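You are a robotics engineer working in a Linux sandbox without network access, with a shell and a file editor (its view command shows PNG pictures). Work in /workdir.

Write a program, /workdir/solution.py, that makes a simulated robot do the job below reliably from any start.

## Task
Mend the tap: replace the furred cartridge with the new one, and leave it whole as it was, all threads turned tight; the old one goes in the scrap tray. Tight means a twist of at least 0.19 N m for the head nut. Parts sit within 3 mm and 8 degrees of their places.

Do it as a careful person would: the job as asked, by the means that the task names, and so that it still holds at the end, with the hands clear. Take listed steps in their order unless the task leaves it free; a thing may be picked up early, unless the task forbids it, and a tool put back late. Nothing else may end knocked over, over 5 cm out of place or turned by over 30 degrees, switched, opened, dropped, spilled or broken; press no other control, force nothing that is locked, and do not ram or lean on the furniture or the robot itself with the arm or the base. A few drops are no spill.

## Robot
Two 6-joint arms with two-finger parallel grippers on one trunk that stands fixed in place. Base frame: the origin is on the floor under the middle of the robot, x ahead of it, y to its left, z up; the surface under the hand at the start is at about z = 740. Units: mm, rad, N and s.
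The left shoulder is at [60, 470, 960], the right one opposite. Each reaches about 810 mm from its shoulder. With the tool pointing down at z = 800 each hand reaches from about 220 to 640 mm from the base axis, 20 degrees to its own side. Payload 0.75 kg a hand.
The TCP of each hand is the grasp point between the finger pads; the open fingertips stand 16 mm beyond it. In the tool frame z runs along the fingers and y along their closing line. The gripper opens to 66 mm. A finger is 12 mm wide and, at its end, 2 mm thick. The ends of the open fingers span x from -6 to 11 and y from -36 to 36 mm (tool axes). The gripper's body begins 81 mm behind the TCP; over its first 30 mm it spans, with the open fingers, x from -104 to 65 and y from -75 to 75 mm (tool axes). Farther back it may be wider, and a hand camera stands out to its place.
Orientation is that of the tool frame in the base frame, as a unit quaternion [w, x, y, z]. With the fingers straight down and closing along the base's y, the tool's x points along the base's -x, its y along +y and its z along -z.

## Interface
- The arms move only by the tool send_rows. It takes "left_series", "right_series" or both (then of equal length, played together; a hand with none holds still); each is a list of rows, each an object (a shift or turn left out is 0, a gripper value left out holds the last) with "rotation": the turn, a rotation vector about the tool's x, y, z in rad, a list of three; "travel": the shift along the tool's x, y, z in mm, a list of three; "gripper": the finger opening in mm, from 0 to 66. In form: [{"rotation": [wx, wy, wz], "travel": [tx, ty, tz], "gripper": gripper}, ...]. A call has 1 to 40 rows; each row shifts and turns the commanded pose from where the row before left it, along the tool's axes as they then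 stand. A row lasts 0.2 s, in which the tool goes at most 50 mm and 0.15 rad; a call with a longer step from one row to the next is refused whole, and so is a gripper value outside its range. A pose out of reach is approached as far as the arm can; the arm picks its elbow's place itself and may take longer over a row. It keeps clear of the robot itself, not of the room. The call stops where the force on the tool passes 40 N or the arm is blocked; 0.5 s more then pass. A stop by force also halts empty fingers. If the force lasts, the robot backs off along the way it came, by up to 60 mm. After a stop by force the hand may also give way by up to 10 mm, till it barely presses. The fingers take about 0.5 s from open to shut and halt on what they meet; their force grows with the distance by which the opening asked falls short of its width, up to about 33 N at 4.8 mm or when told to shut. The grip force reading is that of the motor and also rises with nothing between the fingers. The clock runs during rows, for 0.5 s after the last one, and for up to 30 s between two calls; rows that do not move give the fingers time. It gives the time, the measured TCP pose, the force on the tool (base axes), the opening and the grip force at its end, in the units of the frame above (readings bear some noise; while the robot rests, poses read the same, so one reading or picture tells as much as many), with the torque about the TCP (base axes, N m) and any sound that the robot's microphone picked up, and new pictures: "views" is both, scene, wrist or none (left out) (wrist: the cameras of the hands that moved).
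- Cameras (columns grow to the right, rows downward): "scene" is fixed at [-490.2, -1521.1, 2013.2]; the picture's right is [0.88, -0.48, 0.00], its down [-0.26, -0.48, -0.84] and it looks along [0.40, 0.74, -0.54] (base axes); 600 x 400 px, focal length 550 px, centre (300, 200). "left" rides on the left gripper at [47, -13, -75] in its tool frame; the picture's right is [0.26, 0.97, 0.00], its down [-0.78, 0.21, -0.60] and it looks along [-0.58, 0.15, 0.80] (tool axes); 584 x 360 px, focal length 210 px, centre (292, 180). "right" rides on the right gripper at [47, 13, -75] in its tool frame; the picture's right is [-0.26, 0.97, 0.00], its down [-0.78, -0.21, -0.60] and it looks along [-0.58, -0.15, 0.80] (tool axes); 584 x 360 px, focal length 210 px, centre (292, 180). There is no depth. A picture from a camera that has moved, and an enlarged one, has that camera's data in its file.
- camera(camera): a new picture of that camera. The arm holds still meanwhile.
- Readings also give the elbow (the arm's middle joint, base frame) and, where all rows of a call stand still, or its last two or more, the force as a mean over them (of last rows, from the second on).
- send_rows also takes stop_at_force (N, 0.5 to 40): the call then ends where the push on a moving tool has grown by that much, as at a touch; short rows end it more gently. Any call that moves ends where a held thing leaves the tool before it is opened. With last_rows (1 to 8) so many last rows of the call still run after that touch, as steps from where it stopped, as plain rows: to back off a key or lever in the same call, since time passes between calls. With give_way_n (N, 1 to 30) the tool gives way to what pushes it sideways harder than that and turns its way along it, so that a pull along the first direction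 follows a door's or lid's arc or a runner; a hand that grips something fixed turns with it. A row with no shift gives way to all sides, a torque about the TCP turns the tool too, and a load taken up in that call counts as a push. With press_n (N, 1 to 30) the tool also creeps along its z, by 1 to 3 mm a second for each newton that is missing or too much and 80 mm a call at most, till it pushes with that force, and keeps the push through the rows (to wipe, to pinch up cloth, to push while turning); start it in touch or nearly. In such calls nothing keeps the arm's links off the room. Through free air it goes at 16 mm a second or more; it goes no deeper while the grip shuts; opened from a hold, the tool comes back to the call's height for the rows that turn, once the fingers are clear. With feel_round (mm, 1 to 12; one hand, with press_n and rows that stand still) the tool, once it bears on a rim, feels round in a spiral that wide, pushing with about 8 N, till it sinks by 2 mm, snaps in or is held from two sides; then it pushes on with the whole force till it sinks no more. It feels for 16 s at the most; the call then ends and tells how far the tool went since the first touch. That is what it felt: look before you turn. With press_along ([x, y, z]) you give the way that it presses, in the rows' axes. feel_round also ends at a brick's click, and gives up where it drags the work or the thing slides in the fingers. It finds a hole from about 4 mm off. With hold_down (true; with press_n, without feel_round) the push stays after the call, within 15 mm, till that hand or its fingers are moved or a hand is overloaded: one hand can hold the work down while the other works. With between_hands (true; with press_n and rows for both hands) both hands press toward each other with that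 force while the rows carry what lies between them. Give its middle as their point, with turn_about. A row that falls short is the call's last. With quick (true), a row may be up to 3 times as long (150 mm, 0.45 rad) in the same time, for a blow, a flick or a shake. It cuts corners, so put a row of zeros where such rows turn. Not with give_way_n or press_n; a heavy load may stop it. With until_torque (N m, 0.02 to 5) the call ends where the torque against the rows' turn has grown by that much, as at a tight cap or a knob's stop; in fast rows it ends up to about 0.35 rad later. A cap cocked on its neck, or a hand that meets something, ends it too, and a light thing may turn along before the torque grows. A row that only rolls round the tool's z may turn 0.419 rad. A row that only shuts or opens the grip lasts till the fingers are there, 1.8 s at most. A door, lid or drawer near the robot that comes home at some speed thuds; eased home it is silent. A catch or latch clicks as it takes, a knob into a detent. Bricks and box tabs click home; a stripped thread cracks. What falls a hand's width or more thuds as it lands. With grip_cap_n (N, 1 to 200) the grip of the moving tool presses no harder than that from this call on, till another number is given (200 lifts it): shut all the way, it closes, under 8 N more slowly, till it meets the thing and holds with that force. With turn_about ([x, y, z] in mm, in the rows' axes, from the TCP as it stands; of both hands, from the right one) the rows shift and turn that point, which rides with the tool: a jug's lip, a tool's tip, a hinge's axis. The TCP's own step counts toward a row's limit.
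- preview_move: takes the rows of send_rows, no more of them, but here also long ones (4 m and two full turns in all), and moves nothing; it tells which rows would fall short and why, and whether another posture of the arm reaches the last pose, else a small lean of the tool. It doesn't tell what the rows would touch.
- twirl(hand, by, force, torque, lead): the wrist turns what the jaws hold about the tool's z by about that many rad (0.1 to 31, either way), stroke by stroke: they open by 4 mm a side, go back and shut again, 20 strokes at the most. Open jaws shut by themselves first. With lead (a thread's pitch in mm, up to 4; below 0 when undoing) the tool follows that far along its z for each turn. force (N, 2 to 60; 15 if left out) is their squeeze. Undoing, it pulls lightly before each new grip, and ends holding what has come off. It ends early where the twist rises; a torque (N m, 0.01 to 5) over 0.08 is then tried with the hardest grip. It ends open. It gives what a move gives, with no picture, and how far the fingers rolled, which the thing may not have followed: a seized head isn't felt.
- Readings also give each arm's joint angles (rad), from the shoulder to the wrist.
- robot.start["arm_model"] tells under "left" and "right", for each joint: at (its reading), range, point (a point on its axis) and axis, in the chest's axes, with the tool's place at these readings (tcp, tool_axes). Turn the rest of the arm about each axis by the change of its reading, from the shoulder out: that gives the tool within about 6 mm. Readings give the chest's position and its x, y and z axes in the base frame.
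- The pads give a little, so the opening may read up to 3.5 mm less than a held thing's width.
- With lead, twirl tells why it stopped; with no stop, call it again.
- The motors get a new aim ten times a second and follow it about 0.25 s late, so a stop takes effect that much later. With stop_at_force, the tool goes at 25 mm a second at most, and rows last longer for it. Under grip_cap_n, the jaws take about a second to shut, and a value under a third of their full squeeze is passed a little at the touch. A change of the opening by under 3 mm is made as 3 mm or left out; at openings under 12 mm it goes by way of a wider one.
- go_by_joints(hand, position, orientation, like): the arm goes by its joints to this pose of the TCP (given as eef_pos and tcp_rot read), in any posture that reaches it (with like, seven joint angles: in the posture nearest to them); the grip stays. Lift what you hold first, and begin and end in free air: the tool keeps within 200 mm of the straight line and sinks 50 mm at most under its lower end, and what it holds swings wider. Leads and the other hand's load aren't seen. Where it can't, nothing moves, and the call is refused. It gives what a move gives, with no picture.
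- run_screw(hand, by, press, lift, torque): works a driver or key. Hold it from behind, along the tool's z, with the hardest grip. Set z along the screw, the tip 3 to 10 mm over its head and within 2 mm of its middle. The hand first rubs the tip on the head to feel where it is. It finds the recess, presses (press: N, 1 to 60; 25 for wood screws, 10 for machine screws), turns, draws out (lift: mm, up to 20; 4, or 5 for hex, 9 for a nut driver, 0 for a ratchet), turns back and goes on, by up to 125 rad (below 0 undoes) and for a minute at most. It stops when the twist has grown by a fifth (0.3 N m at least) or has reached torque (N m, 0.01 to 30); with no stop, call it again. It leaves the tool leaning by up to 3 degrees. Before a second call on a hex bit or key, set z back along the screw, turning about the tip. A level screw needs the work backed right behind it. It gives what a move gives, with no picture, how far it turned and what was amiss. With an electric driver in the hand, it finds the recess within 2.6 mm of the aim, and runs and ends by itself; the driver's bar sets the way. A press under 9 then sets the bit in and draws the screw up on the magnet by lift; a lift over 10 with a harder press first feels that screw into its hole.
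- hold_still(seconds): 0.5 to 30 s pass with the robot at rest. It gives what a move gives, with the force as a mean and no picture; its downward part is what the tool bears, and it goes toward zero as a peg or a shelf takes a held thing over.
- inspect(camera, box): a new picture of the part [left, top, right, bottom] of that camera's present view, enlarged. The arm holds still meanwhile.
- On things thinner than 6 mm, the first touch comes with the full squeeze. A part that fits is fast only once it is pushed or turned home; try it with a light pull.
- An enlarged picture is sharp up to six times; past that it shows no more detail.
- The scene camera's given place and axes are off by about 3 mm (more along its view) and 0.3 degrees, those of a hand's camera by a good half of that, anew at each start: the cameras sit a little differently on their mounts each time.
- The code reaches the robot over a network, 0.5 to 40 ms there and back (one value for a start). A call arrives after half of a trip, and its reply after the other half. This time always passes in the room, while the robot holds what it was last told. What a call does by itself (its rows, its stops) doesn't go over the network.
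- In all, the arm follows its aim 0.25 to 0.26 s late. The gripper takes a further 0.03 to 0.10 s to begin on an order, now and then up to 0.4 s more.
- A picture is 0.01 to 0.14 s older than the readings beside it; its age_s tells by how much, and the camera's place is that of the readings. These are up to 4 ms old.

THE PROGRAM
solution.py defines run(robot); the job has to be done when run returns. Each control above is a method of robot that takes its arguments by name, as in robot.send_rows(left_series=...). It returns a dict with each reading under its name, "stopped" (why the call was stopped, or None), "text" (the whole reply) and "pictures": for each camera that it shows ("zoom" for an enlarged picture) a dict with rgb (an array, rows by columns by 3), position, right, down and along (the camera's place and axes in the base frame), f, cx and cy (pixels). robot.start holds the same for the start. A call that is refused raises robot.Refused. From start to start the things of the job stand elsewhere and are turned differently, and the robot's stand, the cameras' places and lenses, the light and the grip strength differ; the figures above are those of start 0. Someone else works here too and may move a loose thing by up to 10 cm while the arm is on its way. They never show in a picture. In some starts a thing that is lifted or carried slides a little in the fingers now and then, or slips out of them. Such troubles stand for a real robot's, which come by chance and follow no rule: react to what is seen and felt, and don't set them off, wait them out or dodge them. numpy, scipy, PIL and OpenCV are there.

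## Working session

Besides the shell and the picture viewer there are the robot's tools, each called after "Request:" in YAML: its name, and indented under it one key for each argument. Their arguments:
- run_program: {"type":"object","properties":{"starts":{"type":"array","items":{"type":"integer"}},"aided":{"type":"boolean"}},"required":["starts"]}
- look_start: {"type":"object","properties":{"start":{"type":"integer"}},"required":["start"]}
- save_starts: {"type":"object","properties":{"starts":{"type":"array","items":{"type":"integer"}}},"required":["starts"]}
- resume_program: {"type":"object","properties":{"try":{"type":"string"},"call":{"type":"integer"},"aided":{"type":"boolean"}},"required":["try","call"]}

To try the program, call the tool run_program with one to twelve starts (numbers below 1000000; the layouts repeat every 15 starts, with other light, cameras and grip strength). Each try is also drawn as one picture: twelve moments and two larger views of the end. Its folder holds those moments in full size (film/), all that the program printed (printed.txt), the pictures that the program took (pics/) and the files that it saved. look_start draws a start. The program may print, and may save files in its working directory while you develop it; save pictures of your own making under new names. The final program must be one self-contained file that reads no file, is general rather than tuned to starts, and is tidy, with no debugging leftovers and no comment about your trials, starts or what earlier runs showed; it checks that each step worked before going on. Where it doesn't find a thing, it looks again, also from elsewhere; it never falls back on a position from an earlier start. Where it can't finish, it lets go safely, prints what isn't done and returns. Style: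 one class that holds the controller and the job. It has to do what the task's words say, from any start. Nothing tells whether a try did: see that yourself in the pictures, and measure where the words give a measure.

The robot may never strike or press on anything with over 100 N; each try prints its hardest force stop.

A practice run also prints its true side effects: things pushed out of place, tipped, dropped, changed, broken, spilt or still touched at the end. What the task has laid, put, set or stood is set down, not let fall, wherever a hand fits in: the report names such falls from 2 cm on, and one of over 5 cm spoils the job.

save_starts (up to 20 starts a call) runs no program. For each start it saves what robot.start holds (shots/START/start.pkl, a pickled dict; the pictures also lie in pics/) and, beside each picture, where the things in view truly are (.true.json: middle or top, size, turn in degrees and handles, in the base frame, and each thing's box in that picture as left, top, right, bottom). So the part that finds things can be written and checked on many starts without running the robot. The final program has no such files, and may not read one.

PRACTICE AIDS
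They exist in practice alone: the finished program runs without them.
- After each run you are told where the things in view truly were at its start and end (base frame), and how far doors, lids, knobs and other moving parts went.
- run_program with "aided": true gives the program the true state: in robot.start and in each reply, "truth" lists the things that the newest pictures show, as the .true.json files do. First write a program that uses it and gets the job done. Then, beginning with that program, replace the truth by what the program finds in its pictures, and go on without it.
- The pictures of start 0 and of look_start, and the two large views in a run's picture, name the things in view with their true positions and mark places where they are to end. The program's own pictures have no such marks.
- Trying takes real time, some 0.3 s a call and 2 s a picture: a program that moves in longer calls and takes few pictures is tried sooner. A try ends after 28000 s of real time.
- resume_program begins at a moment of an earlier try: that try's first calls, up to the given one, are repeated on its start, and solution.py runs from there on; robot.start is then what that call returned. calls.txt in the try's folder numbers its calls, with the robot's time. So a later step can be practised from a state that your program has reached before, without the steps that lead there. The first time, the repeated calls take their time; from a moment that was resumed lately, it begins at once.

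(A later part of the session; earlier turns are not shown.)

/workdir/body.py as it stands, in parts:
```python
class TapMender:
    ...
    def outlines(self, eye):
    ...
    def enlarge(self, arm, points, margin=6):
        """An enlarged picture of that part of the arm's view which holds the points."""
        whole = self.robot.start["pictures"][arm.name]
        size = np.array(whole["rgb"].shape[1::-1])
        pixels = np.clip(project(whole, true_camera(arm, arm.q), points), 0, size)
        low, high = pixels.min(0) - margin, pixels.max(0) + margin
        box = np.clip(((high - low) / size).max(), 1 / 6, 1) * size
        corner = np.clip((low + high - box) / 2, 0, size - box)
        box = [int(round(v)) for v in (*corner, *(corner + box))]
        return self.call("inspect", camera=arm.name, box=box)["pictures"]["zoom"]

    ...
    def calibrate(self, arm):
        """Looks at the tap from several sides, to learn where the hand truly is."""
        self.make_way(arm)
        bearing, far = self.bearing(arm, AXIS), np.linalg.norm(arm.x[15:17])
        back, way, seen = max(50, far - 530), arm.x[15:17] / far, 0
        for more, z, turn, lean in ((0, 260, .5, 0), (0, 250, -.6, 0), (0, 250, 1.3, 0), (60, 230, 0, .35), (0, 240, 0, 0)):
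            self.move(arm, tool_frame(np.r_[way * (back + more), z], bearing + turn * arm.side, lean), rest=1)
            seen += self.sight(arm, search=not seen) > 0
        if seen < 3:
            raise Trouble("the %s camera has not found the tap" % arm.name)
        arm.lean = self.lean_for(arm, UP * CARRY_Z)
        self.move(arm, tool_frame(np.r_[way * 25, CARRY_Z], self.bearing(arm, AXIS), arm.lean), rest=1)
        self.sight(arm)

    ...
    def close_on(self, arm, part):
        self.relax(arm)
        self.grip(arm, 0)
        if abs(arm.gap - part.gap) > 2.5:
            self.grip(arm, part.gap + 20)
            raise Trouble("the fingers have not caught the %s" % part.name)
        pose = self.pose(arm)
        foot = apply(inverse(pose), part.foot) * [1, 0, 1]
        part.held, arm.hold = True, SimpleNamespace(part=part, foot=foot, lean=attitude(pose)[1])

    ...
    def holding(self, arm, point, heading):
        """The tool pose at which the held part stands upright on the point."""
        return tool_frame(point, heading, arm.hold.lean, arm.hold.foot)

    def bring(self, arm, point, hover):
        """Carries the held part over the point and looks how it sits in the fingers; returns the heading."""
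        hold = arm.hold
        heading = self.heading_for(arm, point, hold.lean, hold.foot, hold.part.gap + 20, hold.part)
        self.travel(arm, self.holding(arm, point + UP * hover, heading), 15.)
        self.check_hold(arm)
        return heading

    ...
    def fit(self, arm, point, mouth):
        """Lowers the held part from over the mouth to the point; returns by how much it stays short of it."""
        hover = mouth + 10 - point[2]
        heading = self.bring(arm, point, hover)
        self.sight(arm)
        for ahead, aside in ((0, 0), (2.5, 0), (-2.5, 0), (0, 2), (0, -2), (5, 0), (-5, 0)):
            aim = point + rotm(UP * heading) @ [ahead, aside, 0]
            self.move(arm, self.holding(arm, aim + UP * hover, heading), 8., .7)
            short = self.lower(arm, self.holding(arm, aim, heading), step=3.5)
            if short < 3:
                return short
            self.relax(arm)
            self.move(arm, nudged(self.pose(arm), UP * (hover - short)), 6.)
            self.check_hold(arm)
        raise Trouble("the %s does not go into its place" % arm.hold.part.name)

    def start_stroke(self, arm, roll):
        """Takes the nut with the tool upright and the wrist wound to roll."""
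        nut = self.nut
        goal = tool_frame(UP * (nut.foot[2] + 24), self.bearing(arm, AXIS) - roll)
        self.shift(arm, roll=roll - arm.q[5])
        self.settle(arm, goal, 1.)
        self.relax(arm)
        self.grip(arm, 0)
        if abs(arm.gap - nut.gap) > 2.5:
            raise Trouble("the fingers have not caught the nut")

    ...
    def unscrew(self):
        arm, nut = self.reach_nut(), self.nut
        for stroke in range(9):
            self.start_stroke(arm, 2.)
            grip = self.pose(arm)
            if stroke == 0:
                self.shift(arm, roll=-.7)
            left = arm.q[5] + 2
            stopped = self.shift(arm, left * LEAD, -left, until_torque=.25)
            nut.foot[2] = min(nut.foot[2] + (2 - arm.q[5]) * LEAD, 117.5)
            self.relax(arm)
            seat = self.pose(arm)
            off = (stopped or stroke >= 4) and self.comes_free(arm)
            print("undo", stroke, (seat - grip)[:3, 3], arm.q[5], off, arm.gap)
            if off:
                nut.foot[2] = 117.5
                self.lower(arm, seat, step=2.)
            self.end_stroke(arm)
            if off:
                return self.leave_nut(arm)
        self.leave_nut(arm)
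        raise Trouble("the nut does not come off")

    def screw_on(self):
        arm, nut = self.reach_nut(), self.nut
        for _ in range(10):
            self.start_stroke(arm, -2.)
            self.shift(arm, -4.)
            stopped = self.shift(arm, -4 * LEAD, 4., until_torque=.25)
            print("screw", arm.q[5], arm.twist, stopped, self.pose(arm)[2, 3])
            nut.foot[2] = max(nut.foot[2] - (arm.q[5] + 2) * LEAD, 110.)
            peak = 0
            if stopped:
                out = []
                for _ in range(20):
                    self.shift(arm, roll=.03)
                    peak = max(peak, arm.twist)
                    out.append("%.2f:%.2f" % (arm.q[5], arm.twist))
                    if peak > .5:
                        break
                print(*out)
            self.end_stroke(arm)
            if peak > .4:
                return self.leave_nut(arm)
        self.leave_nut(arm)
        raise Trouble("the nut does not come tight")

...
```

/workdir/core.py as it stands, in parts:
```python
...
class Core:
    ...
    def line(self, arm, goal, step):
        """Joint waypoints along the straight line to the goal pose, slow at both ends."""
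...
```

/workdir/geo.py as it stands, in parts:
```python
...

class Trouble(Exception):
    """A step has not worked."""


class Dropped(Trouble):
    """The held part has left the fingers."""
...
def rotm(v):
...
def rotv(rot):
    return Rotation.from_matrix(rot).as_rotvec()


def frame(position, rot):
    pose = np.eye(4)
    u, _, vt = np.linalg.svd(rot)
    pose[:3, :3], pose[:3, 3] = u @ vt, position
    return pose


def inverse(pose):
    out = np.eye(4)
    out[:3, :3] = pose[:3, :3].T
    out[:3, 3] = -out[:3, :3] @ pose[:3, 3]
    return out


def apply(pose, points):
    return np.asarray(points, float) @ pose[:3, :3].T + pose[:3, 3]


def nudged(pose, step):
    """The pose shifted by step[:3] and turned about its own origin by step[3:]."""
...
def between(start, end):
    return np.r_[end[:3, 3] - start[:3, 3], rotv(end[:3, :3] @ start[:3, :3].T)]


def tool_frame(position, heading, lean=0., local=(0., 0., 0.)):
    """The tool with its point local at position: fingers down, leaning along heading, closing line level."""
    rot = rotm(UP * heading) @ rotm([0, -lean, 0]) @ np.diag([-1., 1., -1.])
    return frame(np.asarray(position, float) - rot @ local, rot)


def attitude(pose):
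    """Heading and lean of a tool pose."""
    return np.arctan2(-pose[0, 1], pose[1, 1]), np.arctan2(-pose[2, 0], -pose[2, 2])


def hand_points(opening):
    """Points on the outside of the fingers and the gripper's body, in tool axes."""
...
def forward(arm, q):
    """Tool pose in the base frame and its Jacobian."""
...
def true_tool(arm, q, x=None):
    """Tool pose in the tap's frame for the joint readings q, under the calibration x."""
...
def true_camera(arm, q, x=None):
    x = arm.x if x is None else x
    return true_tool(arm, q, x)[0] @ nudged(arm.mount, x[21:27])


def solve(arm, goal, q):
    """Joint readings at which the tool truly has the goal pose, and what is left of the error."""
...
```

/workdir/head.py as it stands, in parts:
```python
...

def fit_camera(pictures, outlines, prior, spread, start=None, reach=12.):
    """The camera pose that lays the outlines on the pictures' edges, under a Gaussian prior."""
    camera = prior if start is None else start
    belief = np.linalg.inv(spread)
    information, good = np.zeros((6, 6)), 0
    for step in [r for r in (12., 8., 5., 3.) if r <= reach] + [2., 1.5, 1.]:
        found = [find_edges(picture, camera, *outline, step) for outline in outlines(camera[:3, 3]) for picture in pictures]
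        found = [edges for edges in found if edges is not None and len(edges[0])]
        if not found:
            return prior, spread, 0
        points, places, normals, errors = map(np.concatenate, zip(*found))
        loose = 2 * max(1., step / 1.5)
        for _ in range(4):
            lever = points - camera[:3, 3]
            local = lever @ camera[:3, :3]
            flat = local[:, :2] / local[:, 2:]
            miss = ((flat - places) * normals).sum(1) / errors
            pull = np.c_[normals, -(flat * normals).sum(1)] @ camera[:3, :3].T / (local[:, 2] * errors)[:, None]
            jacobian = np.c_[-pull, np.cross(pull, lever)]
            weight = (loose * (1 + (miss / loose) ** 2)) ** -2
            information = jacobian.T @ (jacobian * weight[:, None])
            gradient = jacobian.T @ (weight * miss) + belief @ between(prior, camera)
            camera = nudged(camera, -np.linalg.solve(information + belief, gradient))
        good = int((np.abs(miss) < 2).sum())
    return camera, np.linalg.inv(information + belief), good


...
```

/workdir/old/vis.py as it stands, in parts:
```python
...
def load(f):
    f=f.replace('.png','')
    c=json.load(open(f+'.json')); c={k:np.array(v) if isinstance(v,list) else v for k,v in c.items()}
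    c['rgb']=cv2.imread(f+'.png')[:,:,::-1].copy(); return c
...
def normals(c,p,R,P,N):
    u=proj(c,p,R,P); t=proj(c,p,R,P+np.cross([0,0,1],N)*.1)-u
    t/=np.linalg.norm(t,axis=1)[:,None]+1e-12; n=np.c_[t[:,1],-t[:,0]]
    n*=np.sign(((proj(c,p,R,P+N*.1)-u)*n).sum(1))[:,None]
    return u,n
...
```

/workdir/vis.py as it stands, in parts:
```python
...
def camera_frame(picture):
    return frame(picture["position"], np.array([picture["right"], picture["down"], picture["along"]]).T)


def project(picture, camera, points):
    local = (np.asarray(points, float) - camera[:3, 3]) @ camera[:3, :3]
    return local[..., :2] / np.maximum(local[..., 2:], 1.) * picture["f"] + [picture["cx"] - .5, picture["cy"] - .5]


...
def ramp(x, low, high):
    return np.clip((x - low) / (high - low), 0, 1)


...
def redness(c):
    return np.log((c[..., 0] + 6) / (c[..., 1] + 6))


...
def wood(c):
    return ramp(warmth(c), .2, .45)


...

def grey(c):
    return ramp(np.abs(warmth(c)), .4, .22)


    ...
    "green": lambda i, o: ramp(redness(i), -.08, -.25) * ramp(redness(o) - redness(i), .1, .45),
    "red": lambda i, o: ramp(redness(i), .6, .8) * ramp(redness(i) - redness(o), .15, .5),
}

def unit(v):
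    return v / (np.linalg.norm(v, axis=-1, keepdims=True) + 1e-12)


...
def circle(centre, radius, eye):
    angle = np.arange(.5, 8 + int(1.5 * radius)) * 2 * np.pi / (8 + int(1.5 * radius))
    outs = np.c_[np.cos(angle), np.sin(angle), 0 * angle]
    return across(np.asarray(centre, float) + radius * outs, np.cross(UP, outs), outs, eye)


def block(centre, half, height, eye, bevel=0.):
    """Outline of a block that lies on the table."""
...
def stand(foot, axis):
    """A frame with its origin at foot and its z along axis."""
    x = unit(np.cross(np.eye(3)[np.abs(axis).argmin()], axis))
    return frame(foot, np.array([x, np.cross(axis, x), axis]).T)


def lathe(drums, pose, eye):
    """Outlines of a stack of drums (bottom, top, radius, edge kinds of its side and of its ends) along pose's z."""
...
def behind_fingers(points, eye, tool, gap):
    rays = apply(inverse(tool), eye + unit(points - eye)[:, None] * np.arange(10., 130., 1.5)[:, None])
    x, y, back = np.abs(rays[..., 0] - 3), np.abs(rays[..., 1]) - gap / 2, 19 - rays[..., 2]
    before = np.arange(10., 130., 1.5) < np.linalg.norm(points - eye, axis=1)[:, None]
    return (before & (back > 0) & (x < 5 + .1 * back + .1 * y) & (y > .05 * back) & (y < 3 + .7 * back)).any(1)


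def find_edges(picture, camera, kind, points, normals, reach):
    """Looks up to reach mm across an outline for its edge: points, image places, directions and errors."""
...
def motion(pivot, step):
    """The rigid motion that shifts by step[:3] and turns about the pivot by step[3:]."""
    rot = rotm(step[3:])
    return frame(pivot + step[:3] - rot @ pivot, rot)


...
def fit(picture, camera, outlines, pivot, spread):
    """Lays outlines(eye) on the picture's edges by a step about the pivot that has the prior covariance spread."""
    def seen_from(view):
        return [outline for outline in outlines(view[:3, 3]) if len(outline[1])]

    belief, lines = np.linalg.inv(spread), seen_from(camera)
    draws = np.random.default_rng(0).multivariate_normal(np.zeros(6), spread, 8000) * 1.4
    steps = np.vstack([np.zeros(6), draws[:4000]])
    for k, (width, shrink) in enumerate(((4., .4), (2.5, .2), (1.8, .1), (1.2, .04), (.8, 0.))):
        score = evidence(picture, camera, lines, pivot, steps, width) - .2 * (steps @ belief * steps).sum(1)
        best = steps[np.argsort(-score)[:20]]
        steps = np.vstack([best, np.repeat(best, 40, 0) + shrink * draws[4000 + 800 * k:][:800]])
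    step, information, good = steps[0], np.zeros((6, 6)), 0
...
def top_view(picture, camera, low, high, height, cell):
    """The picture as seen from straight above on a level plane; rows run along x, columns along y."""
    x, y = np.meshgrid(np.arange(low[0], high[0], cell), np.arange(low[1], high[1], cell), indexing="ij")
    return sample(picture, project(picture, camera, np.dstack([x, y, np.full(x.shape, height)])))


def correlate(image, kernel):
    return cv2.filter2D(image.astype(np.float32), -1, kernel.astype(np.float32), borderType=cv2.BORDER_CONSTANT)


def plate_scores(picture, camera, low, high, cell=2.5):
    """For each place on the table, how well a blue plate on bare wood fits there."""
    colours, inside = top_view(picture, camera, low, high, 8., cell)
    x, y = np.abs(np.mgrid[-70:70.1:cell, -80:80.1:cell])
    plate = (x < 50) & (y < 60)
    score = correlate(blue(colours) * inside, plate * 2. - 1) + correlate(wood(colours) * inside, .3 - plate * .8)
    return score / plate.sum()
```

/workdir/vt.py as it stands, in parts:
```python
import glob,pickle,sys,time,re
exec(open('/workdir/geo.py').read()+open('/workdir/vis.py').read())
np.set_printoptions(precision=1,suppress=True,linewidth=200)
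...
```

View /workdir/start0/pics/000_scene.png

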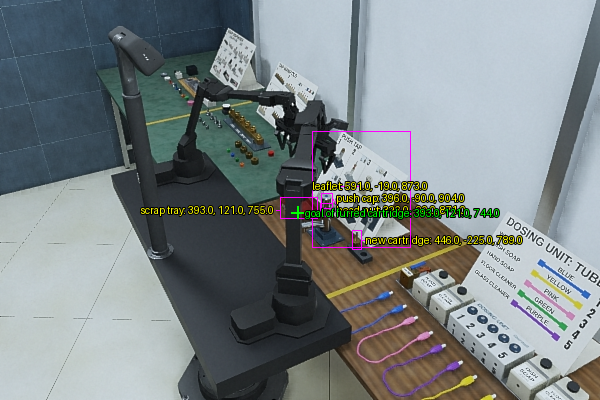

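```bash
cd /workdir && python3 - <<'E'
g=open('geo.py').read()
old=g[g.index('UP = np'):g.index('class Trouble')]
new='''# Places are given in the tap's frame: its origin is on the table under the tap's axis, its axes are the base's.
UP = np.array([0., 0., 1.])
TABLE_Z = 740.
CARRY_Z = 218.
AXIS = np.zeros(2)
HOLDER = np.array([50., -135.])
LEAD = 2.5 / (2 * np.pi)

JOINTS = [0, 1, 3, 4, 5, 6]
FRICTION = np.array([6., 13., 11., 4., 4., 5.5]) * 1e-3
PAD = np.array([3., 0., 6.])

# The parts as stacks of drums: bottom, top, radius, and the kinds of edge that the side and the ends show.
CAP = [(0, 35.4, 19.5, "any", "metal"), (35.4, 37.4, 17.5, None, "any"), (37.4, 37.4, 6.9, None, "dot")]
NUT = [(.5, 35.5, 21.5, "any", "metal"), (35.5, 43.3, 14.8, "any", "any")]
SPRING = [(0, 22, 8.7, None, "any")]
RING = [(0, 9.5, 15.4, "cream", "cream"), (9.5, 9.5, 6.3, None, "any")]
STEM = [(46.5, 89.5, 4.3, "any", "any"), (89.5, 91, 2.8, None, "any")]
OLD = [(0, 36, 12, "green", None), (36, 46.5, 15.5, "green", "green")] + STEM
NEW = [(0, 36, 12, "any", None), (36, 46, 15.5, "any", "brass")] + STEM


'''
open('geo.py','w').write(g.replace(old,new))
s=open('vis.py').read()
old=s[s.index('def plate_scores'):]
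new='''def slab_scores(picture, camera, colour, half, turn, height, low, high, cell=2.5):
    """For each place on the table, how well a coloured rectangle on bare wood fits there."""
    colours, inside = top_view(picture, camera, low, high, height, cell)
    x, y = np.mgrid[-110:110.1:cell, -110:110.1:cell]
    beyond = np.maximum(np.abs(x * np.cos(turn) + y * np.sin(turn)) - half[0], np.abs(y * np.cos(turn) - x * np.sin(turn)) - half[1])
    slab, margin = beyond < 0, (beyond >= 0) & (beyond < 20)
    own, bare = colour(colours) * inside, wood(colours) * (1 - colour(colours)) * inside
    return (correlate(own, 1. * slab - margin) + correlate(bare, .3 * margin - .5 * slab)) / slab.sum()


def peak(score, low, cell=2.5):
    return low + cell * np.array(np.unravel_index(score.argmax(), score.shape))


'''
s=s.replace(old,new)
s=s.replace('''def grey(c):''','''def red(c):
    return ramp(redness(c), .6, .8)


def grey(c):''')
s=s.replace('''    "red": lambda i, o: ramp(redness(i), .6, .8) * ramp(redness(i) - redness(o), .15, .5),
''','')
open('vis.py','w').write(s)
E
cat > arms.py <<'E'
class TapMender:
    def __init__(self, robot):
        self.robot = robot
        self.now = dict(robot.start)
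        self.heard = ""
        self.left, self.right = self.make_arm("left"), self.make_arm("right")
        self.cap = self.make_part("cap", CAP, 36.8, 18., (0, 0, 145))
        self.spring = self.make_part("spring", SPRING, 17., 16., (0, 0, 145))
        self.nut = self.make_part("nut", NUT, 42.3, 20., (0, 0, 110), self.spring, 35.)
        self.ring = self.make_part("ring", RING, 29., 12., (0, 0, 132))
        self.old = self.make_part("old cartridge", OLD, 8., 72., (0, 0, 86), self.ring, 46.)
        self.new = self.make_part("new cartridge", NEW, 8., 72., (*HOLDER, 4), None, 46.)
        self.parts = [self.cap, self.nut, self.spring, self.ring, self.old, self.new]
        self.tray = None

    # ----------------------------------------------------------- the parts

    @staticmethod
    def make_part(name, drums, gap, grip, foot, rider=None, seat=0.):
        """A part; its rider is the part that sits loosely on it, at the height seat."""
        return SimpleNamespace(name=name, drums=drums, gap=gap, grip=grip, rider=rider, seat=seat, pose=stand(foot, UP), placed=True)

    def put(self, part, pose, placed=True):
        part.pose, part.placed = pose, placed
        if part.rider:
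            self.put(part.rider, nudged(pose, pose[:3, 2] * part.seat), placed)

    def drums(self, part):
        """The part's shape with its rider on it."""
        riding = part.rider.drums if part.rider else []
        return part.drums + [(bottom + part.seat, top + part.seat, *rest) for bottom, top, *rest in riding]

    def size(self, part):
        """Height and radius."""
        return np.max([drum[1:3] for drum in self.drums(part)], 0)

    @staticmethod
    def is_at(part, place):
        return part.placed and np.linalg.norm(part.pose[:2, 3] - place) < 5 and part.pose[2, 2] > .95

    # ------------------------------------------------------------ the arms

    def make_arm(self, name):
        start = self.robot.start
        model = start["arm_model"][name]
        chest = frame(start["chest position"], np.array(start["chest axes"]).T)
        axes = np.array(model["axis"])[JOINTS] @ chest[:3, :3].T
        arm = SimpleNamespace(
            name=name, side=1 if name == "left" else -1, hold=None, lean=0., sag=np.zeros(6),
            at=np.array(model["at"])[JOINTS], axes=unit(axes), points=apply(chest, np.array(model["point"])[JOINTS]),
            tool=chest @ frame(model["tcp"], np.array(model["tool_axes"]).T),
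            limits=np.array(model["range"])[JOINTS].T + [[.12], [-.12]])
        self.read(arm)
        arm.command, arm.q_seen = arm.q.copy(), arm.q.copy()
        arm.mount = inverse(forward(arm, arm.q)[0]) @ camera_frame(start["pictures"][name])
        arm.x = np.zeros(27)
        arm.x[15:18] = arm.points[1] - UP * TABLE_Z
        arm.slop = np.array([1.5, 1.5, 2, 3, 3, 3]) * 1e-3
        arm.cov = np.diag(np.r_[.02, .02, .025, .06, .04, .07, arm.slop, .01, .01, .01,
                                12, 12, 3, .002, .002, .03, 1.5, 1.5, 1.5, .003, .003, .003] ** 2)
        return arm

    def read(self, arm):
        """Joint angles that agree best with the joint and the pose readings."""
        w, x, y, z = self.now[arm.name + "_tcp_rot"]
        pose = frame(self.now[arm.name + "_eef_pos"], Rotation.from_quat([x, y, z, w]).as_matrix())
        q = np.array(self.now[arm.name + "_joint angles"])[JOINTS]
        at, jacobian = forward(arm, q)
        weight = np.array([.12, .12, .12, 8e-4, 8e-4, 8e-4]) ** -2
        arm.q = q + np.linalg.solve(jacobian.T * weight @ jacobian + np.eye(6) / 6e-4 ** 2,
                                    jacobian.T * weight @ between(at, pose))
        arm.gap = self.now[arm.name + "_finger_gap"]
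        arm.lift = self.now[arm.name + "_wrist_force"][2]
        arm.twist = self.now[arm.name + "_torque"][2]

    def call(self, control, **arguments):
        try:
            reply = getattr(self.robot, control)(**arguments)
        except self.robot.Refused as refusal:
            raise Trouble("a call was refused (%s)" % refusal)
        self.now.update(reply)
        self.heard += "".join(line for line in reply["text"].splitlines() if line.startswith("heard"))
        self.read(self.left)
        self.read(self.right)
        return reply

    def pose(self, arm):
        return true_tool(arm, arm.q)[0]

    def send(self, arm, commands, rest=0, gripper=None, **options):
        """Sends joint commands as rows; returns why the arm was stopped, if it was."""
        rows, last, stopped = [], forward(arm, arm.command)[0], None
        for command in commands:
            way = between(last, forward(arm, command)[0])
            count = int(max(np.linalg.norm(way[:3]) / 40, np.linalg.norm(way[3:]) / .135)) + 1
            for arm.command in np.linspace(arm.command, command, count + 1)[1:]:
                pose = forward(arm, arm.command)[0]
                step, last = inverse(last) @ pose, pose
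                rows.append({"travel": step[:3, 3].tolist(), "rotation": rotv(step[:3, :3]).tolist()})
        rows += [{} for _ in range(rest)]
        if gripper is not None:
            rows[0]["gripper"] = float(gripper)
        while rows and not stopped:
            stopped = self.call("send_rows", **{arm.name + "_series": rows[:40]}, **options)["stopped"]
            rows = rows[40:]
        if stopped:
            arm.command = arm.q.copy()
        if arm.hold and (arm.gap < arm.hold.gap / 2 or "left the tool" in (stopped or "")):
            part, local, arm.hold = arm.hold.part, arm.hold.local, None
            self.put(part, self.pose(arm) @ local, False)
            raise Dropped("the %s slipped out of the fingers" % part.name)
        return stopped

    def follow(self, arm, path, learn=.5, start=None, **options):
        """Runs along joint waypoints, each joint's command leading by that joint's friction."""
        path, start = np.array(path), arm.q if start is None else start
        steps = np.diff(np.vstack([start, path]), axis=0)
        lead, leads = np.clip((arm.command - start - arm.sag) / FRICTION, -1, 1), []
        for k in range(len(path)):
            ahead = steps[k:k + 3].sum(0)
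            lead = np.where(np.abs(ahead) > 8e-4, np.sign(ahead), lead * .5)
            leads.append(lead)
        stopped = self.send(arm, path + arm.sag + FRICTION * leads, **options)
        if stopped:
            raise Trouble("the %s arm was stopped (%s)" % (arm.name, stopped))
        moved = (np.abs(lead) == 1) & (np.abs(path[-1] - start) > 8e-4)
        arm.sag = np.clip(arm.sag + np.clip((path[-1] - arm.q) * moved * learn, -.008, .008), -.04, .04)

    def move(self, arm, goal, step=25., within=None, **options):
        """Goes along the straight line to the goal pose, slowly at both ends."""
        start = self.pose(arm)
        way = between(start, goal)
        count = int(max(np.linalg.norm(way[:3]) / step, np.linalg.norm(way[3:]) / .09) * 1.25) + 1
        q, path = arm.q, []
        for t in np.arange(1, count + 1) / count:
            q, error = solve(arm, nudged(start, way * (t - np.sin(2 * np.pi * t) / (8 * np.pi))), q)
            if error > 1:
                raise Trouble("the %s arm cannot reach %s" % (arm.name, goal[:3, 3].round()))
            path.append(q)
        self.follow(arm, path, **options)
        if within:
            self.settle(arm, goal, within)

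    def settle(self, arm, goal, within, upright=.5):
        """Takes out the error that friction has left, moving as few joints as will do."""
        weight = np.array([1, 1, upright, 40, 40, 10])
        for tries in range(25):
            pose, jacobian = true_tool(arm, arm.q)
            error, jacobian = between(pose, goal) * weight, jacobian * weight[:, None]
            if np.linalg.norm(error) < within * max(1, tries / 10):
                return
            chosen = []
            while len(chosen) < 6:
                fits = {j: np.linalg.lstsq(jacobian[:, chosen + [j]], error, rcond=None)[0] for j in range(6) if j not in chosen}
                left = {j: np.linalg.norm(error - jacobian[:, chosen + [j]] @ step) for j, step in fits.items()}
                chosen.append(min(left, key=left.get))
                if left[chosen[-1]] < .6 * within:
                    break
            target = arm.q.copy()
            target[chosen] += fits[chosen[-1]] / max(1, np.abs(fits[chosen[-1]]).max() / .06)
            self.follow(arm, [target])
        raise Trouble("the %s hand does not get to its place" % arm.name)

    def lower(self, arm, goal, push=5., step=3.):
        """Goes straight down in short steps till something bears the hand up; returns its height over the goal."""
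        height, free, sags = self.pose(arm)[2, 3] - goal[2, 3], [], [arm.sag.copy()]
        last = solve(arm, nudged(goal, UP * height), arm.q)[0]
        while height > -3 * step - 3:
            height -= step
            target = solve(arm, nudged(goal, UP * height), last)[0]
            self.follow(arm, [target], learn=.3, start=last)
            last = target
            sags.append(arm.sag.copy())
            if len(free) >= 2 and arm.lift > np.median(free[-5:]) + push:
                arm.sag = sags[max(len(sags) - 3, 0)]
                break
            free.append(arm.lift)
        return self.pose(arm)[2, 3] - goal[2, 3]

    def shift(self, arm, up=0., turn=0., **options):
        """Raises the command as it stands and turns it anticlockwise, so that a push that is there stays."""
        way = solve(arm, nudged(self.pose(arm), UP * up), arm.q)[0] - arm.q
        way[5] += arm.side * turn
        return self.send(arm, [arm.command + way], **options)

    def relax(self, arm):
        self.send(arm, [arm.q + arm.sag])

    def grip(self, arm, opening):
        self.send(arm, [], rest=1, gripper=opening)

E
cat > plan.py <<'E'
    # ------------------------------------------------------------ planning

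    def bearing(self, arm, point):
        way = np.asarray(point)[:2] - arm.x[15:17]
        return np.arctan2(way[1], way[0])

    def stretch(self, arm, pose):
        """Distance from the shoulder to the wrist."""
        return np.linalg.norm(apply(pose, [0, 0, -200]) - arm.x[15:18])

    def lean_for(self, arm, place):
        """The least lean at which the arm reaches over the place with ease."""
        point = np.r_[place[:2], CARRY_Z]
        return next((lean for lean in np.arange(0, 1.2, .05)
                     if self.stretch(arm, tool_frame(point, self.bearing(arm, point), lean)) < 584), 1.2)

    def clearance(self, points, but=None):
        """How far the points keep from the tap, the holder, the leaflet and the parts that stand about."""
        posts = [(0, 0, 24, 125), (-35, 0, 16, 98), (-65, 0, 16, 98), (-95, 0, 18, 98), (50, -135, 28, 22), (50, -185, 28, 22)]
        for part in self.parts:
            height, radius = self.size(part)
            if part.placed and (but is None or np.linalg.norm((part.pose - but.pose)[:2, 3]) > 5):
                posts.append((*part.pose[:2, 3], radius, part.pose[2, 3] + height))
        posts = np.array(posts, float)
        beside = np.linalg.norm(points[:, None, :2] - posts[:, :2], axis=2) - posts[:, 2]
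        leaflet = (95 + .55 * points[:, 2] - points[:, 0]) * .85
        return min(np.maximum(beside, points[:, 2:] - posts[:, 3]).min(), leaflet.min())

    def heading_for(self, arm, point, lean, local, opening, part=None):
        """The heading at which the hand has room at the point, and the wrist is neither straight nor wound up."""
        bearing, best = self.bearing(arm, point), []
        hand = hand_points(opening)
        for turn in np.arange(-6, 7) * .25:
            pose = tool_frame(point, bearing + turn, lean, local)
            high = nudged(pose, UP * max(CARRY_Z - pose[2, 3], 0))
            cost = abs(turn + .1 * arm.side) + .5 * max(15 - self.clearance(apply(pose, hand), part), 0)
            for each in (pose, high):
                q, error = solve(arm, each, np.r_[arm.q[0], .5, 1., 0., 1.2, 0.])
                cost += 20 * max(.5 - q[4], 0) + 100 * (error > 1) + max(self.stretch(arm, each) - 590, 0)
            best.append((cost, bearing + turn))
        return min(best)[1]

    def travel(self, arm, goal, step=25., within=None):
        """Goes to the goal pose by way of a height that clears everything."""
        start = self.pose(arm)
        if np.linalg.norm((goal - start)[:2, 3]) > 15:
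            for pose in (start, goal):
                if pose[2, 3] < CARRY_Z - 8:
                    self.move(arm, self.raised(arm, pose), 20.)
        self.move(arm, goal, step, within)

    def raised(self, arm, pose):
        """The pose lifted to the carrying height; an empty hand leans as far as its reach asks."""
        point, (heading, lean) = np.r_[pose[:2, 3], CARRY_Z], attitude(pose)
        if arm.hold is None and self.stretch(arm, tool_frame(point, heading, lean)) > 592:
            heading, lean = self.bearing(arm, point), self.lean_for(arm, point)
        return tool_frame(point, heading, lean)

    def park(self, arm):
        rest = np.r_[arm.x[15:17] + [200, -150 * arm.side], 300]
        if np.linalg.norm(self.pose(arm)[:3, 3] - rest) > 30:
            self.travel(arm, tool_frame(rest, -.5 * arm.side))

    def make_way(self, arm):
        """Takes the other arm out of this one's way."""
        self.park(self.left if arm is self.right else self.right)

E
cat > look.py <<'E'
    # ------------------------------------------------------------- looking

    def enlarge(self, arm, points, margin=6):
        """An enlarged picture of that part of the arm's view which holds the points."""
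        whole = self.robot.start["pictures"][arm.name]
        size = np.array(whole["rgb"].shape[1::-1])
        pixels = np.clip(project(whole, true_camera(arm, arm.q), points), 0, size)
        low, high = pixels.min(0) - margin, pixels.max(0) + margin
        box = np.clip(((high - low) / size).max(), 1 / 6, 1) * size
        corner = np.clip((low + high - box) / 2, 0, size - box)
        box = [int(round(v)) for v in (*corner, *(corner + box))]
        return self.call("inspect", camera=arm.name, box=box)["pictures"]["zoom"]

    def whole_view(self, arm):
        return self.call("camera", camera=arm.name)["pictures"][arm.name]

    def match(self, arm, picture, outlines, pivot, spread):
        """Fits the outlines, less what the fingers hide of them, to a picture of the arm's camera."""
        camera = true_camera(arm, arm.q)
        tool = inverse(camera) @ self.pose(arm)

        def in_sight(view):
            eye = view[:3, 3]
            return [(kind, points[seen], normals[seen]) for kind, points, normals in outlines(eye)
                    for seen in [~behind_fingers(points, eye, view @ tool, arm.gap)]]

        return fit(picture, camera, in_sight, pivot, spread)

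    def landmarks(self, eye):
        screws = [circle((38 * a, 48 * b, 9.3), 4.25, eye) for a in (1, -1) for b in (1, -1)]
        found = [("plate", *block((0, 0), (49.8, 59.8), 8.1, eye, 1.4)),
                 ("screw", *map(np.vstack, zip(*screws))),
                 ("grey", *block((50, -159.9), (21.9, 49.9), 21.8, eye)),
                 ("hole", *circle((50, -185, 21.8), 12.75, eye))]
        if self.is_at(self.new, HOLDER) and not self.new.rider:
            found.append(("brass", *circle((*HOLDER, 50), 15.45, eye)))
        for part in [part for part in self.parts if self.is_at(part, AXIS)][:1]:
            found += [line for line in lathe(part.drums, stand(UP * part.pose[2, 3], UP), eye) if line[0] != "any"]
        return found

    def camera_jacobian(self, arm, x):
        camera = true_camera(arm, arm.q, x)
        return camera, np.array([between(camera, true_camera(arm, arm.q, x + 1e-5 * e)) for e in np.eye(27)]).T / 1e-5

    def sight(self, arm, margin=6):
        """Improves the arm's calibration by the outlines of the tap and the holder; returns whether it saw them."""
        picture = self.enlarge(arm, np.vstack([line[1] for line in self.landmarks(true_camera(arm, arm.q)[:3, 3])]), margin)
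        keep = np.ones(27)
        keep[6:12] = np.exp(-np.abs(arm.q - arm.q_seen).sum() / 1.5)
        arm.x, arm.cov, arm.q_seen = arm.x * keep, arm.cov * np.outer(keep, keep), arm.q.copy()
        arm.cov[6:12, 6:12] += np.diag((1 - keep[6:12] ** 2) * arm.slop ** 2)
        noise = np.diag(np.array([.1, .1, .1, 5e-4, 5e-4, 5e-4]) ** 2)
        prior, jacobian = self.camera_jacobian(arm, arm.x)
        found = self.match(arm, picture, self.landmarks, prior[:3, 3], jacobian @ arm.cov @ jacobian.T + noise)
        if found.good < 50:
            return False
        camera, x = inverse(found.motion) @ prior, arm.x
        for _ in range(3):
            at, jacobian = self.camera_jacobian(arm, x)
            spread = jacobian @ arm.cov @ jacobian.T + noise
            gain = arm.cov @ jacobian.T @ np.linalg.inv(spread)
            x = arm.x + gain @ (between(at, camera) + jacobian @ (x - arm.x))
        arm.x, arm.cov = x, arm.cov - gain @ (spread - found.spread) @ gain.T
        return True

    def find_tap(self):
        low, high, total = np.array([150., -400.]), np.array([750., 400.]), 0
        for picture in self.robot.start["pictures"].values():
            score = slab_scores(picture, nudged(camera_frame(picture), -UP * TABLE_Z), blue, (50, 60), 0., 8., low, high)
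            total = total + cv2.GaussianBlur(cv2.dilate(np.maximum(score, 0), np.ones((5, 5))), (0, 0), 4)
        for arm in (self.left, self.right):
            arm.x[15:17] = arm.points[1, :2] - peak(total, low)

    def calibrate(self, arm):
        """Looks at the tap from several sides, to learn where the hand truly is."""
        self.make_way(arm)
        bearing, far = self.bearing(arm, AXIS), np.linalg.norm(arm.x[15:17])
        back, way, seen = max(50, far - 530), arm.x[15:17] / far, 0
        for more, z, turn, lean in ((0, 240, 0, 0), (0, 260, .5, 0), (0, 250, 1.3, 0), (0, 250, -.6, 0), (60, 230, 0, .35), (0, 240, 0, 0)):
            self.move(arm, tool_frame(np.r_[way * (back + more), z], bearing + turn * arm.side, lean), rest=1)
            seen += self.sight(arm, 6 if seen else 30)
        if seen < 3:
            raise Trouble("the %s camera has not found the tap" % arm.name)
        arm.lean = self.lean_for(arm, AXIS)
        self.move(arm, tool_frame(np.r_[way * 25, CARRY_Z], self.bearing(arm, AXIS), arm.lean), rest=1)
        self.sight(arm)

    def locate_tray(self, arm):
        """Looks for the red tray on the left of the tap; returns whether it is in view."""
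        picture, camera = self.whole_view(arm), true_camera(arm, arm.q)
        low, high = np.array([-250., 0.]), np.array([200., 420.])
        score = np.max([slab_scores(picture, camera, red, (72, 57), turn, 18., low, high) for turn in np.arange(12) * np.pi / 12], 0)
        if score.max() > .4:
            self.tray = peak(score, low)
        return score.max() > .4

    def examine(self, arm, part, pose, pivot, spread):
        """Fits the part, from the pose, to a close picture; returns the pose found, or None if it isn't seen there."""
        height, radius = self.size(part) + 2 * np.sqrt(np.diag(spread)[:3].max())
        box = [(x, y, z) for x in (-radius, radius) for y in (-radius, radius) for z in (0, height)]
        picture = self.enlarge(arm, apply(pose, box))
        found = self.match(arm, picture, lambda eye: lathe(self.drums(part), pose, eye), pivot, spread)
        return found.motion @ pose if found.share > .25 else None

    def locate(self, arm, part):
        """Looks whether and where exactly a standing part is."""
        if self.is_at(part, AXIS) or self.is_at(part, HOLDER):
            self.sight(arm)
        pose = self.examine(arm, part, part.pose, part.pose[:3, 3], np.diag([6, 6, .6, .015, .015, .01]) ** 2)
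        self.put(part, part.pose if pose is None else pose, pose is not None)
        return part.placed

    def check_hold(self, arm):
        """Looks how the held part sits in the fingers."""
        hold, tool = arm.hold, self.pose(arm)
        axes = np.kron(np.eye(2), tool[:3, :3])
        for scale in (1., 2.5):
            spread = axes @ np.diag([3 * scale, .8, 3 * scale, .015, .08 * scale, .01]) ** 2 @ axes.T
            pose = self.examine(arm, hold.part, tool @ hold.local, apply(tool, PAD), spread)
            if pose is not None:
                hold.local = inverse(tool) @ pose
                return
        raise Trouble("the %s is not seen in the fingers" % hold.part.name)

E
cat > job.py <<'E'
    # ------------------------------------------------------------ handling

    def close_on(self, arm, part):
        self.relax(arm)
        self.grip(arm, 0)
        if abs(arm.gap - part.gap) > 2.5:
            self.grip(arm, min(part.gap + 22, 64))
            raise Trouble("the fingers have not caught the %s" % part.name)
        local = inverse(self.pose(arm)) @ part.pose
        local[1, 3] = 0
        arm.hold = SimpleNamespace(part=part, local=stand(local[:3, 3], unit(local[:3, 2] * [1, 0, 1])), gap=arm.gap)
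        self.put(part, part.pose, False)

    def rise(self, arm, by, step=6.):
        pose = self.pose(arm)
        self.move(arm, nudged(pose, UP * min(by, CARRY_Z - pose[2, 3])), step)

    def let_go(self, arm, foot=None):
        """Opens the fingers on a part that stands on something, and draws them clear of it."""
        self.relax(arm)
        part, local, arm.hold = arm.hold.part, arm.hold.local, None
        self.put(part, stand((self.pose(arm) @ local)[:3, 3] * [1, 1, 0] if foot is None else foot, UP))
        self.grip(arm, min(part.gap + 20, 64))
        self.rise(arm, part.pose[2, 3] + self.size(part)[0] + 40 - self.pose(arm)[2, 3], 8.)

    def approach(self, arm, part, local=PAD):
        """Brings the open hand over a standing part and looks where that is; returns heading and lean for the grip."""
        opening = min(part.gap + 22, 64)
        self.make_way(arm)
        for _ in range(5):
            if not part.placed:
                self.search(arm, part)
            place = part.pose[:3, 3].copy()
            lean = max(arm.lean, self.lean_for(arm, place))
            heading = self.heading_for(arm, place + UP * part.grip, lean, local, opening, part)
            self.travel(arm, tool_frame(place + UP * (self.size(part)[0] + 28), heading, lean, local), 15.)
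            self.grip(arm, opening)
            if self.locate(arm, part) and np.linalg.norm(part.pose[:3, 3] - place) < 10:
                return heading, lean
        raise Trouble("the %s is not where it was seen" % part.name)

    def search(self, arm, part):
        raise Trouble("the %s is not found" % part.name)

    def take(self, arm, part):
        heading, lean = self.approach(arm, part)
        self.move(arm, tool_frame(apply(part.pose, UP * part.grip), heading, lean, PAD), 8., .8)
        self.close_on(arm, part)
        self.rise(arm, 80)

    def take_ring(self, arm):
        """Feels for the ring's top, so that the fingertips take the ring and not what lies under it."""
        ring, tip = self.ring, np.array([3.5 + 8 * arm.lean, 0, 16])
        heading, lean = self.approach(arm, ring, tip)
        top = tool_frame(apply(ring.pose, UP * 9.5), heading, lean, tip)
        self.move(arm, nudged(top, UP * 10), 8., 1.)
        self.grip(arm, 18)
        touch = self.lower(arm, top, step=2.)
        self.relax(arm)
        self.move(arm, nudged(top, UP * (touch + 3)))
        self.grip(arm, 42)
        self.move(arm, nudged(top, UP * (touch - 6)), 3.)
        self.settle(arm, nudged(top, UP * (touch - 6)), .7, 1.)
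        self.close_on(arm, ring)
        self.old.rider = self.new.rider = None
        self.rise(arm, 80)

    @staticmethod
    def upright_lean(hold):
        return np.arctan2(-hold.local[0, 2], -hold.local[2, 2])

    def holding(self, arm, point, heading):
        """The tool pose at which the held part stands upright on the point."""
        return tool_frame(point, heading, self.upright_lean(arm.hold), arm.hold.local[:3, 3])

    def bring(self, arm, point, hover):
        """Carries the held part over the point and looks how it sits in the fingers; returns the heading."""
        hold = arm.hold
        heading = self.heading_for(arm, point, self.upright_lean(hold), hold.local[:3, 3], hold.gap + 20)
        self.travel(arm, self.holding(arm, point + UP * hover, heading), 15.)
        self.check_hold(arm)
        return heading

    def set_down(self, arm, point):
        heading = self.bring(arm, point, 22.)
        self.move(arm, self.holding(arm, point + UP * 12, heading), 8., 2.)
        self.lower(arm, self.holding(arm, point, heading))
        self.let_go(arm, (self.pose(arm) @ arm.hold.local)[:3, 3] * [1, 1, 0] + UP * point[2])

    def seat(self, arm, point, mouth):
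        """Lowers the held part from over the height of the mouth till it rests at the point."""
        hover = mouth + 10 - point[2]
        heading = self.bring(arm, point, hover)
        self.sight(arm)
        for ahead, aside in ((0, 0), (0, 0), (2.5, 0), (-2.5, 0), (0, 2), (0, -2), (5, 0), (-5, 0)):
            aim = point + rotm(UP * heading) @ [ahead, aside, 0]
            self.move(arm, self.holding(arm, aim + UP * hover, heading), 8., .7)
            short = self.lower(arm, self.holding(arm, aim, heading), step=3.5)
            if short < 3.5:
                return
            self.relax(arm)
            self.move(arm, nudged(self.pose(arm), UP * (hover - short)), 6.)
            self.check_hold(arm)
        raise Trouble("the %s does not go into its place" % arm.hold.part.name)

    # ----------------------------------------------------------- the thread

    @staticmethod
    def wound(arm):
        """How far the wrist is turned anticlockwise."""
        return arm.side * arm.q[5]

    def reach_nut(self):
        arm = min((self.left, self.right), key=lambda each: np.linalg.norm(each.x[15:17]))
        self.make_way(arm)
        bearing = self.bearing(arm, AXIS)
        self.travel(arm, tool_frame(UP * 205, bearing, arm.lean), 15.)
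        self.grip(arm, 62)
        self.sight(arm)
        self.move(arm, tool_frame(UP * (self.nut.pose[2, 3] + 24), bearing), 8.)
        return arm

    def leave_nut(self, arm):
        self.shift(arm, turn=-self.wound(arm))
        self.move(arm, tool_frame(UP * 205, self.bearing(arm, AXIS), arm.lean), 8.)

    def start_stroke(self, arm, wound):
        """Takes the nut with the tool upright and the wrist wound that far."""
        self.shift(arm, turn=wound - self.wound(arm))
        self.settle(arm, tool_frame(UP * (self.nut.pose[2, 3] + 24), self.bearing(arm, AXIS) + wound), 1.)
        self.relax(arm)
        self.grip(arm, 0)
        if abs(arm.gap - self.nut.gap) > 2.5:
            raise Trouble("the fingers have not caught the nut")

    def end_stroke(self, arm, turned):
        self.put(self.nut, stand(UP * np.clip(self.nut.pose[2, 3] + turned * LEAD, 110, 117.5), UP))
        self.relax(arm)
        self.grip(arm, 60)

    def comes_free(self, arm):
        """Tries with a growing pull whether the gripped nut can be lifted."""
        height = self.pose(arm)[2, 3]
        for _ in range(9):
            self.shift(arm, 4.)
            if self.pose(arm)[2, 3] > height + 6 or arm.lift < -16:
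                break
        return self.pose(arm)[2, 3] > height + 6

    def unscrew(self):
        arm = self.reach_nut()
        for stroke in range(9):
            self.start_stroke(arm, -2.)
            if stroke == 0:
                self.shift(arm, turn=.7)
            way = 2 - self.wound(arm)
            stopped = self.shift(arm, way * LEAD, way, until_torque=.25)
            self.relax(arm)
            rest = self.pose(arm)
            off = (stopped or stroke >= 4) and self.comes_free(arm)
            if off:
                self.lower(arm, rest, step=2.)
            self.end_stroke(arm, 20. if off else self.wound(arm) + 2)
            if off:
                return self.leave_nut(arm)
        self.leave_nut(arm)
        raise Trouble("the nut does not come off")

    def screw_on(self):
        arm = self.reach_nut()
        for _ in range(10):
            self.start_stroke(arm, 2.)
            self.shift(arm, -4.)
            twist = 0
            if self.shift(arm, -4 * LEAD, -4., until_torque=.25):
                for _ in range(20):
                    self.shift(arm, turn=-.03)
                    twist = max(twist, arm.twist)
                    if twist > .5:
                        break
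            self.end_stroke(arm, self.wound(arm) - 2)
            if twist > .4:
                return self.leave_nut(arm)
        self.leave_nut(arm)
        raise Trouble("the nut does not come tight")

    # ------------------------------------------------------------- the job

    def run(self):
        left, right = self.left, self.right
        self.find_tap()
        self.calibrate(left)
        self.travel(left, tool_frame([-60, 200, 260], self.bearing(left, [0, 180])))
        self.locate_tray(left)
        self.calibrate(right)
        self.take(right, self.cap)
        self.set_down(right, np.array([-70., -135., 0.]))
        self.unscrew()
        self.take(right, self.nut)
        self.set_down(right, np.array([-70., -215., 0.]))
        self.take_ring(right)
        self.seat(right, np.r_[HOLDER, 50], 95.)
        self.let_go(right, np.r_[HOLDER, 50])
        self.new.rider = self.ring
        self.take(left, self.old)
        self.bring(left, np.r_[self.tray, 4], 70.)
        self.locate_tray(left)
        self.set_down(left, np.r_[self.tray, 4])
        self.take(right, self.new)
        self.seat(right, UP * 86, 120.)
        self.let_go(right, UP * 86)
        self.take(right, self.nut)
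        self.seat(right, UP * 117.5, 177.)
        self.let_go(right, UP * 117.5)
        self.screw_on()
        self.take(right, self.cap)
        self.seat(right, UP * 145, 177.)
        self.shift(right, -6., rest=1)
        self.let_go(right, UP * 145)
        self.park(right)
E
python3 - <<'E'
s=open('/workdir/vis.py').read()
s=s.replace('''    """Lays outlines(eye) on the picture's edges by a step about the pivot that has the prior covariance spread."""
    def seen_from(view):
        return [outline for outline in outlines(view[:3, 3]) if len(outline[1])]
''','''    """Lays outlines(camera) on the picture's edges by a step about the pivot that has the prior covariance spread."""
    def seen_from(view):
        return [outline for outline in outlines(view) if len(outline[1])]
''')
open('/workdir/vis.py','w').write(s)
E
cat > build.sh <<'E'
#!/bin/sh
cd /workdir && cat geo.py vis.py arms.py plan.py look.py job.py > tap.py && python3 -c "import tap"
E
./build.sh; rm head.py body.py
cat > dbg.py <<'E'
import zlib,pickle,os,sys,json,traceback,numpy as np,cv2
import tap
from tap import *
np.set_printoptions(precision=1,suppress=True,linewidth=200)
TRUE={'cap':'push cap','nut':'head nut','ring':'thrust ring','old cartridge':'furred cartridge','new cartridge':'new cartridge','spring':'return spring'}
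def draw(pic,cam,lines,reach=1.):
    im=pic['rgb'][:,:,::-1].copy()
    def dots(P,col):
        for a in project(pic,cam,P):
            if np.abs(a).max()<2000: cv2.circle(im,tuple(np.round(a*16).astype(int)),14,col,-1,cv2.LINE_AA,4)
    for k,P,N in lines:
        if len(P): dots(P,(0,0,255)); dots(find_edges(pic,cam,k,P,N,reach)[0],(0,255,0))
    return im
class Debug:
    ncall=0; ticks=None; tag='pic'; origin=None; logf=None
    def log(s,*a):
        with open('log.txt','a') as f: print(f'#{s.ncall}',*a,file=f)
    def note(s,*a): print(f'#{s.ncall}',*a); s.log('!!',*a)
    def call(s,control,**kw):
        r=super().call(control,**kw); s.ncall+=1
        if not hasattr(s,'trace'): s.trace=[]
        s.trace.append(dict(n=s.ncall,control=control,kw=kw,r={k:v for k,v in r.items() if k!='pictures'},ql=s.left.q.copy(),qr=s.right.q.copy(),cl=s.left.command.copy(),cr=s.right.command.copy(),xl=s.left.x.copy(),xr=s.right.x.copy(),sl=s.left.sag.copy(),sr=s.right.sag.copy()))
        s.snap()
        if r.get('stopped'): s.log('STOP',r['stopped'][:90])
        for l in r['text'].split('\n'):
            if l.startswith('heard'): s.log(l)
        if control in('inspect','camera'):
            p=list(r['pictures'].values())[0]; s.lastpic=p
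            if kw['camera']!='scene':
                arm=getattr(s,kw['camera']); os.makedirs('shots',exist_ok=True); h=arm.hold
                pickle.dump(dict(pic={k:v for k,v in p.items() if k not in('smooth','rgb')},png=cv2.imencode('.png',p['rgb'])[1],cam=true_camera(arm,arm.q),tool=s.pose(arm),gap=arm.gap,arm=arm.name,truth=r.get('truth'),origin=s.origin,tray=s.tray,
                    hold=h and (h.part.name,h.local),parts={q.name:(q.pose.copy(),q.placed,q.rider and q.rider.name) for q in s.parts}),open(f'shots/{s.ncall:04d}_{s.tag}.pkl','wb'))
                if control=='camera': s.img(p['rgb'][:,:,::-1].copy(),s.tag)
        return r
    def img(s,im,tag):
        os.makedirs('dbg',exist_ok=True); cv2.imwrite(f'dbg/{s.ncall:04d}_{tag}.jpg',im,[1,90])
    def match(s,arm,picture,outlines,pivot,spread,*a,**k):
        r=super().match(arm,picture,outlines,pivot,spread,*a,**k); s.found=r
        view=inverse(r.motion)@true_camera(arm,arm.q); s.img(draw(picture,view,outlines(view[:3,3])),s.tag); return r
    def sight(s,arm,*a):
        tool=s.pose(arm); s.tag='sight'; ok=super().sight(arm,*a); d=between(tool,s.pose(arm)); s.tag='pic'
        (s.log if ok else s.note)(f'sight {arm.name[0]} at {tool[:3,3].round()} ok={ok} good={s.found.good} sup={s.found.support:.0f} shift={d[:3]} rot={np.degrees(d[3:])}'); return ok
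    def examine(s,arm,part,pose,*a,**k):
        s.tag=('held_' if arm.hold else 'at_')+part.name[:3]; r=super().examine(arm,part,pose,*a,**k); f=s.found; R=s.pose(arm)[:3,:3] if arm.hold else np.eye(3)
        big=r is None or np.linalg.norm(f.step[:3])>4.5 or np.linalg.norm(f.step[3:])>.1
        (s.note if big else s.log)(s.tag,'FAIL' if r is None else 'ok',f'step={R.T@f.step[:3]} {np.degrees(R.T@f.step[3:])} share={f.share:.2f} good={f.good} at {(f.motion@pose)[:3,3]} gap={arm.gap}'); s.tag='pic'; return r
    def locate_tray(s,arm):
        old=s.tray; s.tag='tray'; r=super().locate_tray(arm); s.tag='pic'
        (s.note if not r or (old is not None and np.linalg.norm(old-s.tray)>12) else s.log)('tray',r,old,s.tray); return r
    def show(s,arm,tag=''):
        s.log(f"t={s.now['time']:.0f} {tag} {arm.name[0]} p={s.pose(arm)[:3,3]} Fz={arm.lift} Tz={arm.twist} gap={arm.gap} q={arm.q.round(2).tolist()}")
    def follow(s,arm,*a,**k):
        super().follow(arm,*a,**k)
        if s.ticks is not None:
            e=between(s.tgoal,s.pose(arm)); s.ticks.append(f'{e[2]:.0f}({e[0]:.0f},{e[1]:.0f}|{arm.lift:.0f})')
    def lower(s,arm,goal,*a,**k):
        s.ticks=[]; s.tgoal=goal; r=None
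        try: r=super().lower(arm,goal,*a,**k); return r
        finally: s.log('lower',' '.join(s.ticks[-6:]),'->',r and np.round(r,1)); s.ticks=None
    def close_on(s,arm,part,*a):
        try: super().close_on(arm,part,*a)
        finally: s.show(arm,'close '+part.name)
    def let_go(s,arm,*a,**k):
        s.show(arm,'let go '+arm.hold.part.name); super().let_go(arm,*a,**k)
    def end_stroke(s,arm,*a):
        s.show(arm,'stroke'); super().end_stroke(arm,*a)
    def snap(s):
        s.trace[-1]['state']=zlib.compress(pickle.dumps({k:v for k,v in s.__dict__.items() if k not in('robot','trace','lastpic','now','ticks')}),1)
    def dump(s): pickle.dump(dict(trace=getattr(s,'trace',[]),left=s.left,right=s.right,start=s.robot.start),open('trace.pkl','wb'))
    @classmethod
    def resume(c,robot,run,n):
        d=pickle.load(open(f'/workdir/runs/{run}/trace.pkl','rb')); s=c.__new__(c); t=[t for t in d['trace'] if t['n']==n][0]
        now={}
        for u in d['trace']:
            if u['n']<=n: now.update(u['r'])
        now.update(robot.start); s.now=now; s.robot=robot; s.__dict__.update(pickle.loads(zlib.decompress(t['state']))); robot.start=d['start']
        return s
    def truth(s,name):
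        for t in s.now.get('truth') or []:
            if t['name']==TRUE.get(name,name): return t
def brief(e):
    tb=[f.name for f in traceback.extract_tb(e.__traceback__) if f.filename.endswith('tap.py')]
    return f'{type(e).__name__}: {e} in {">".join(tb)}'
E
cat > solution.py <<'E'
import sys,os; sys.path.insert(0,'/workdir')
from dbg import *
class J(Debug,TapMender): pass
def run(robot):
    s=J(robot)
    t=s.truth('cap'); s.origin=t and np.array(t['centre'])*[1,1,0]+[0,0,740]
    try: s.run(); print('DONE',s.ncall)
    except Exception as e:
        s.note(brief(e)); s.log(traceback.format_exc()); s.tag='fail'
        try:
            for a in(s.left,s.right):
                if s.pose(a)[2,3]<290: s.whole_view(a)
            if isinstance(e,Dropped) or 'not found' in str(e):
                a=s.right if s.pose(s.right)[2,3]<290 else s.left; s.grip(a,66); s.tag='survey'
                for x,y in((-60,-150),(-60,0)) if a is s.right else ((-60,50),(-60,200)):
                    s.travel(a,tool_frame([x,y,260],s.bearing(a,[x,y]),s.lean_for(a,np.array([x,y]))+.1*0)); s.whole_view(a)
        except Exception as e: s.note(brief(e))
    finally: s.dump()
E
```

```text
(no output)
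```

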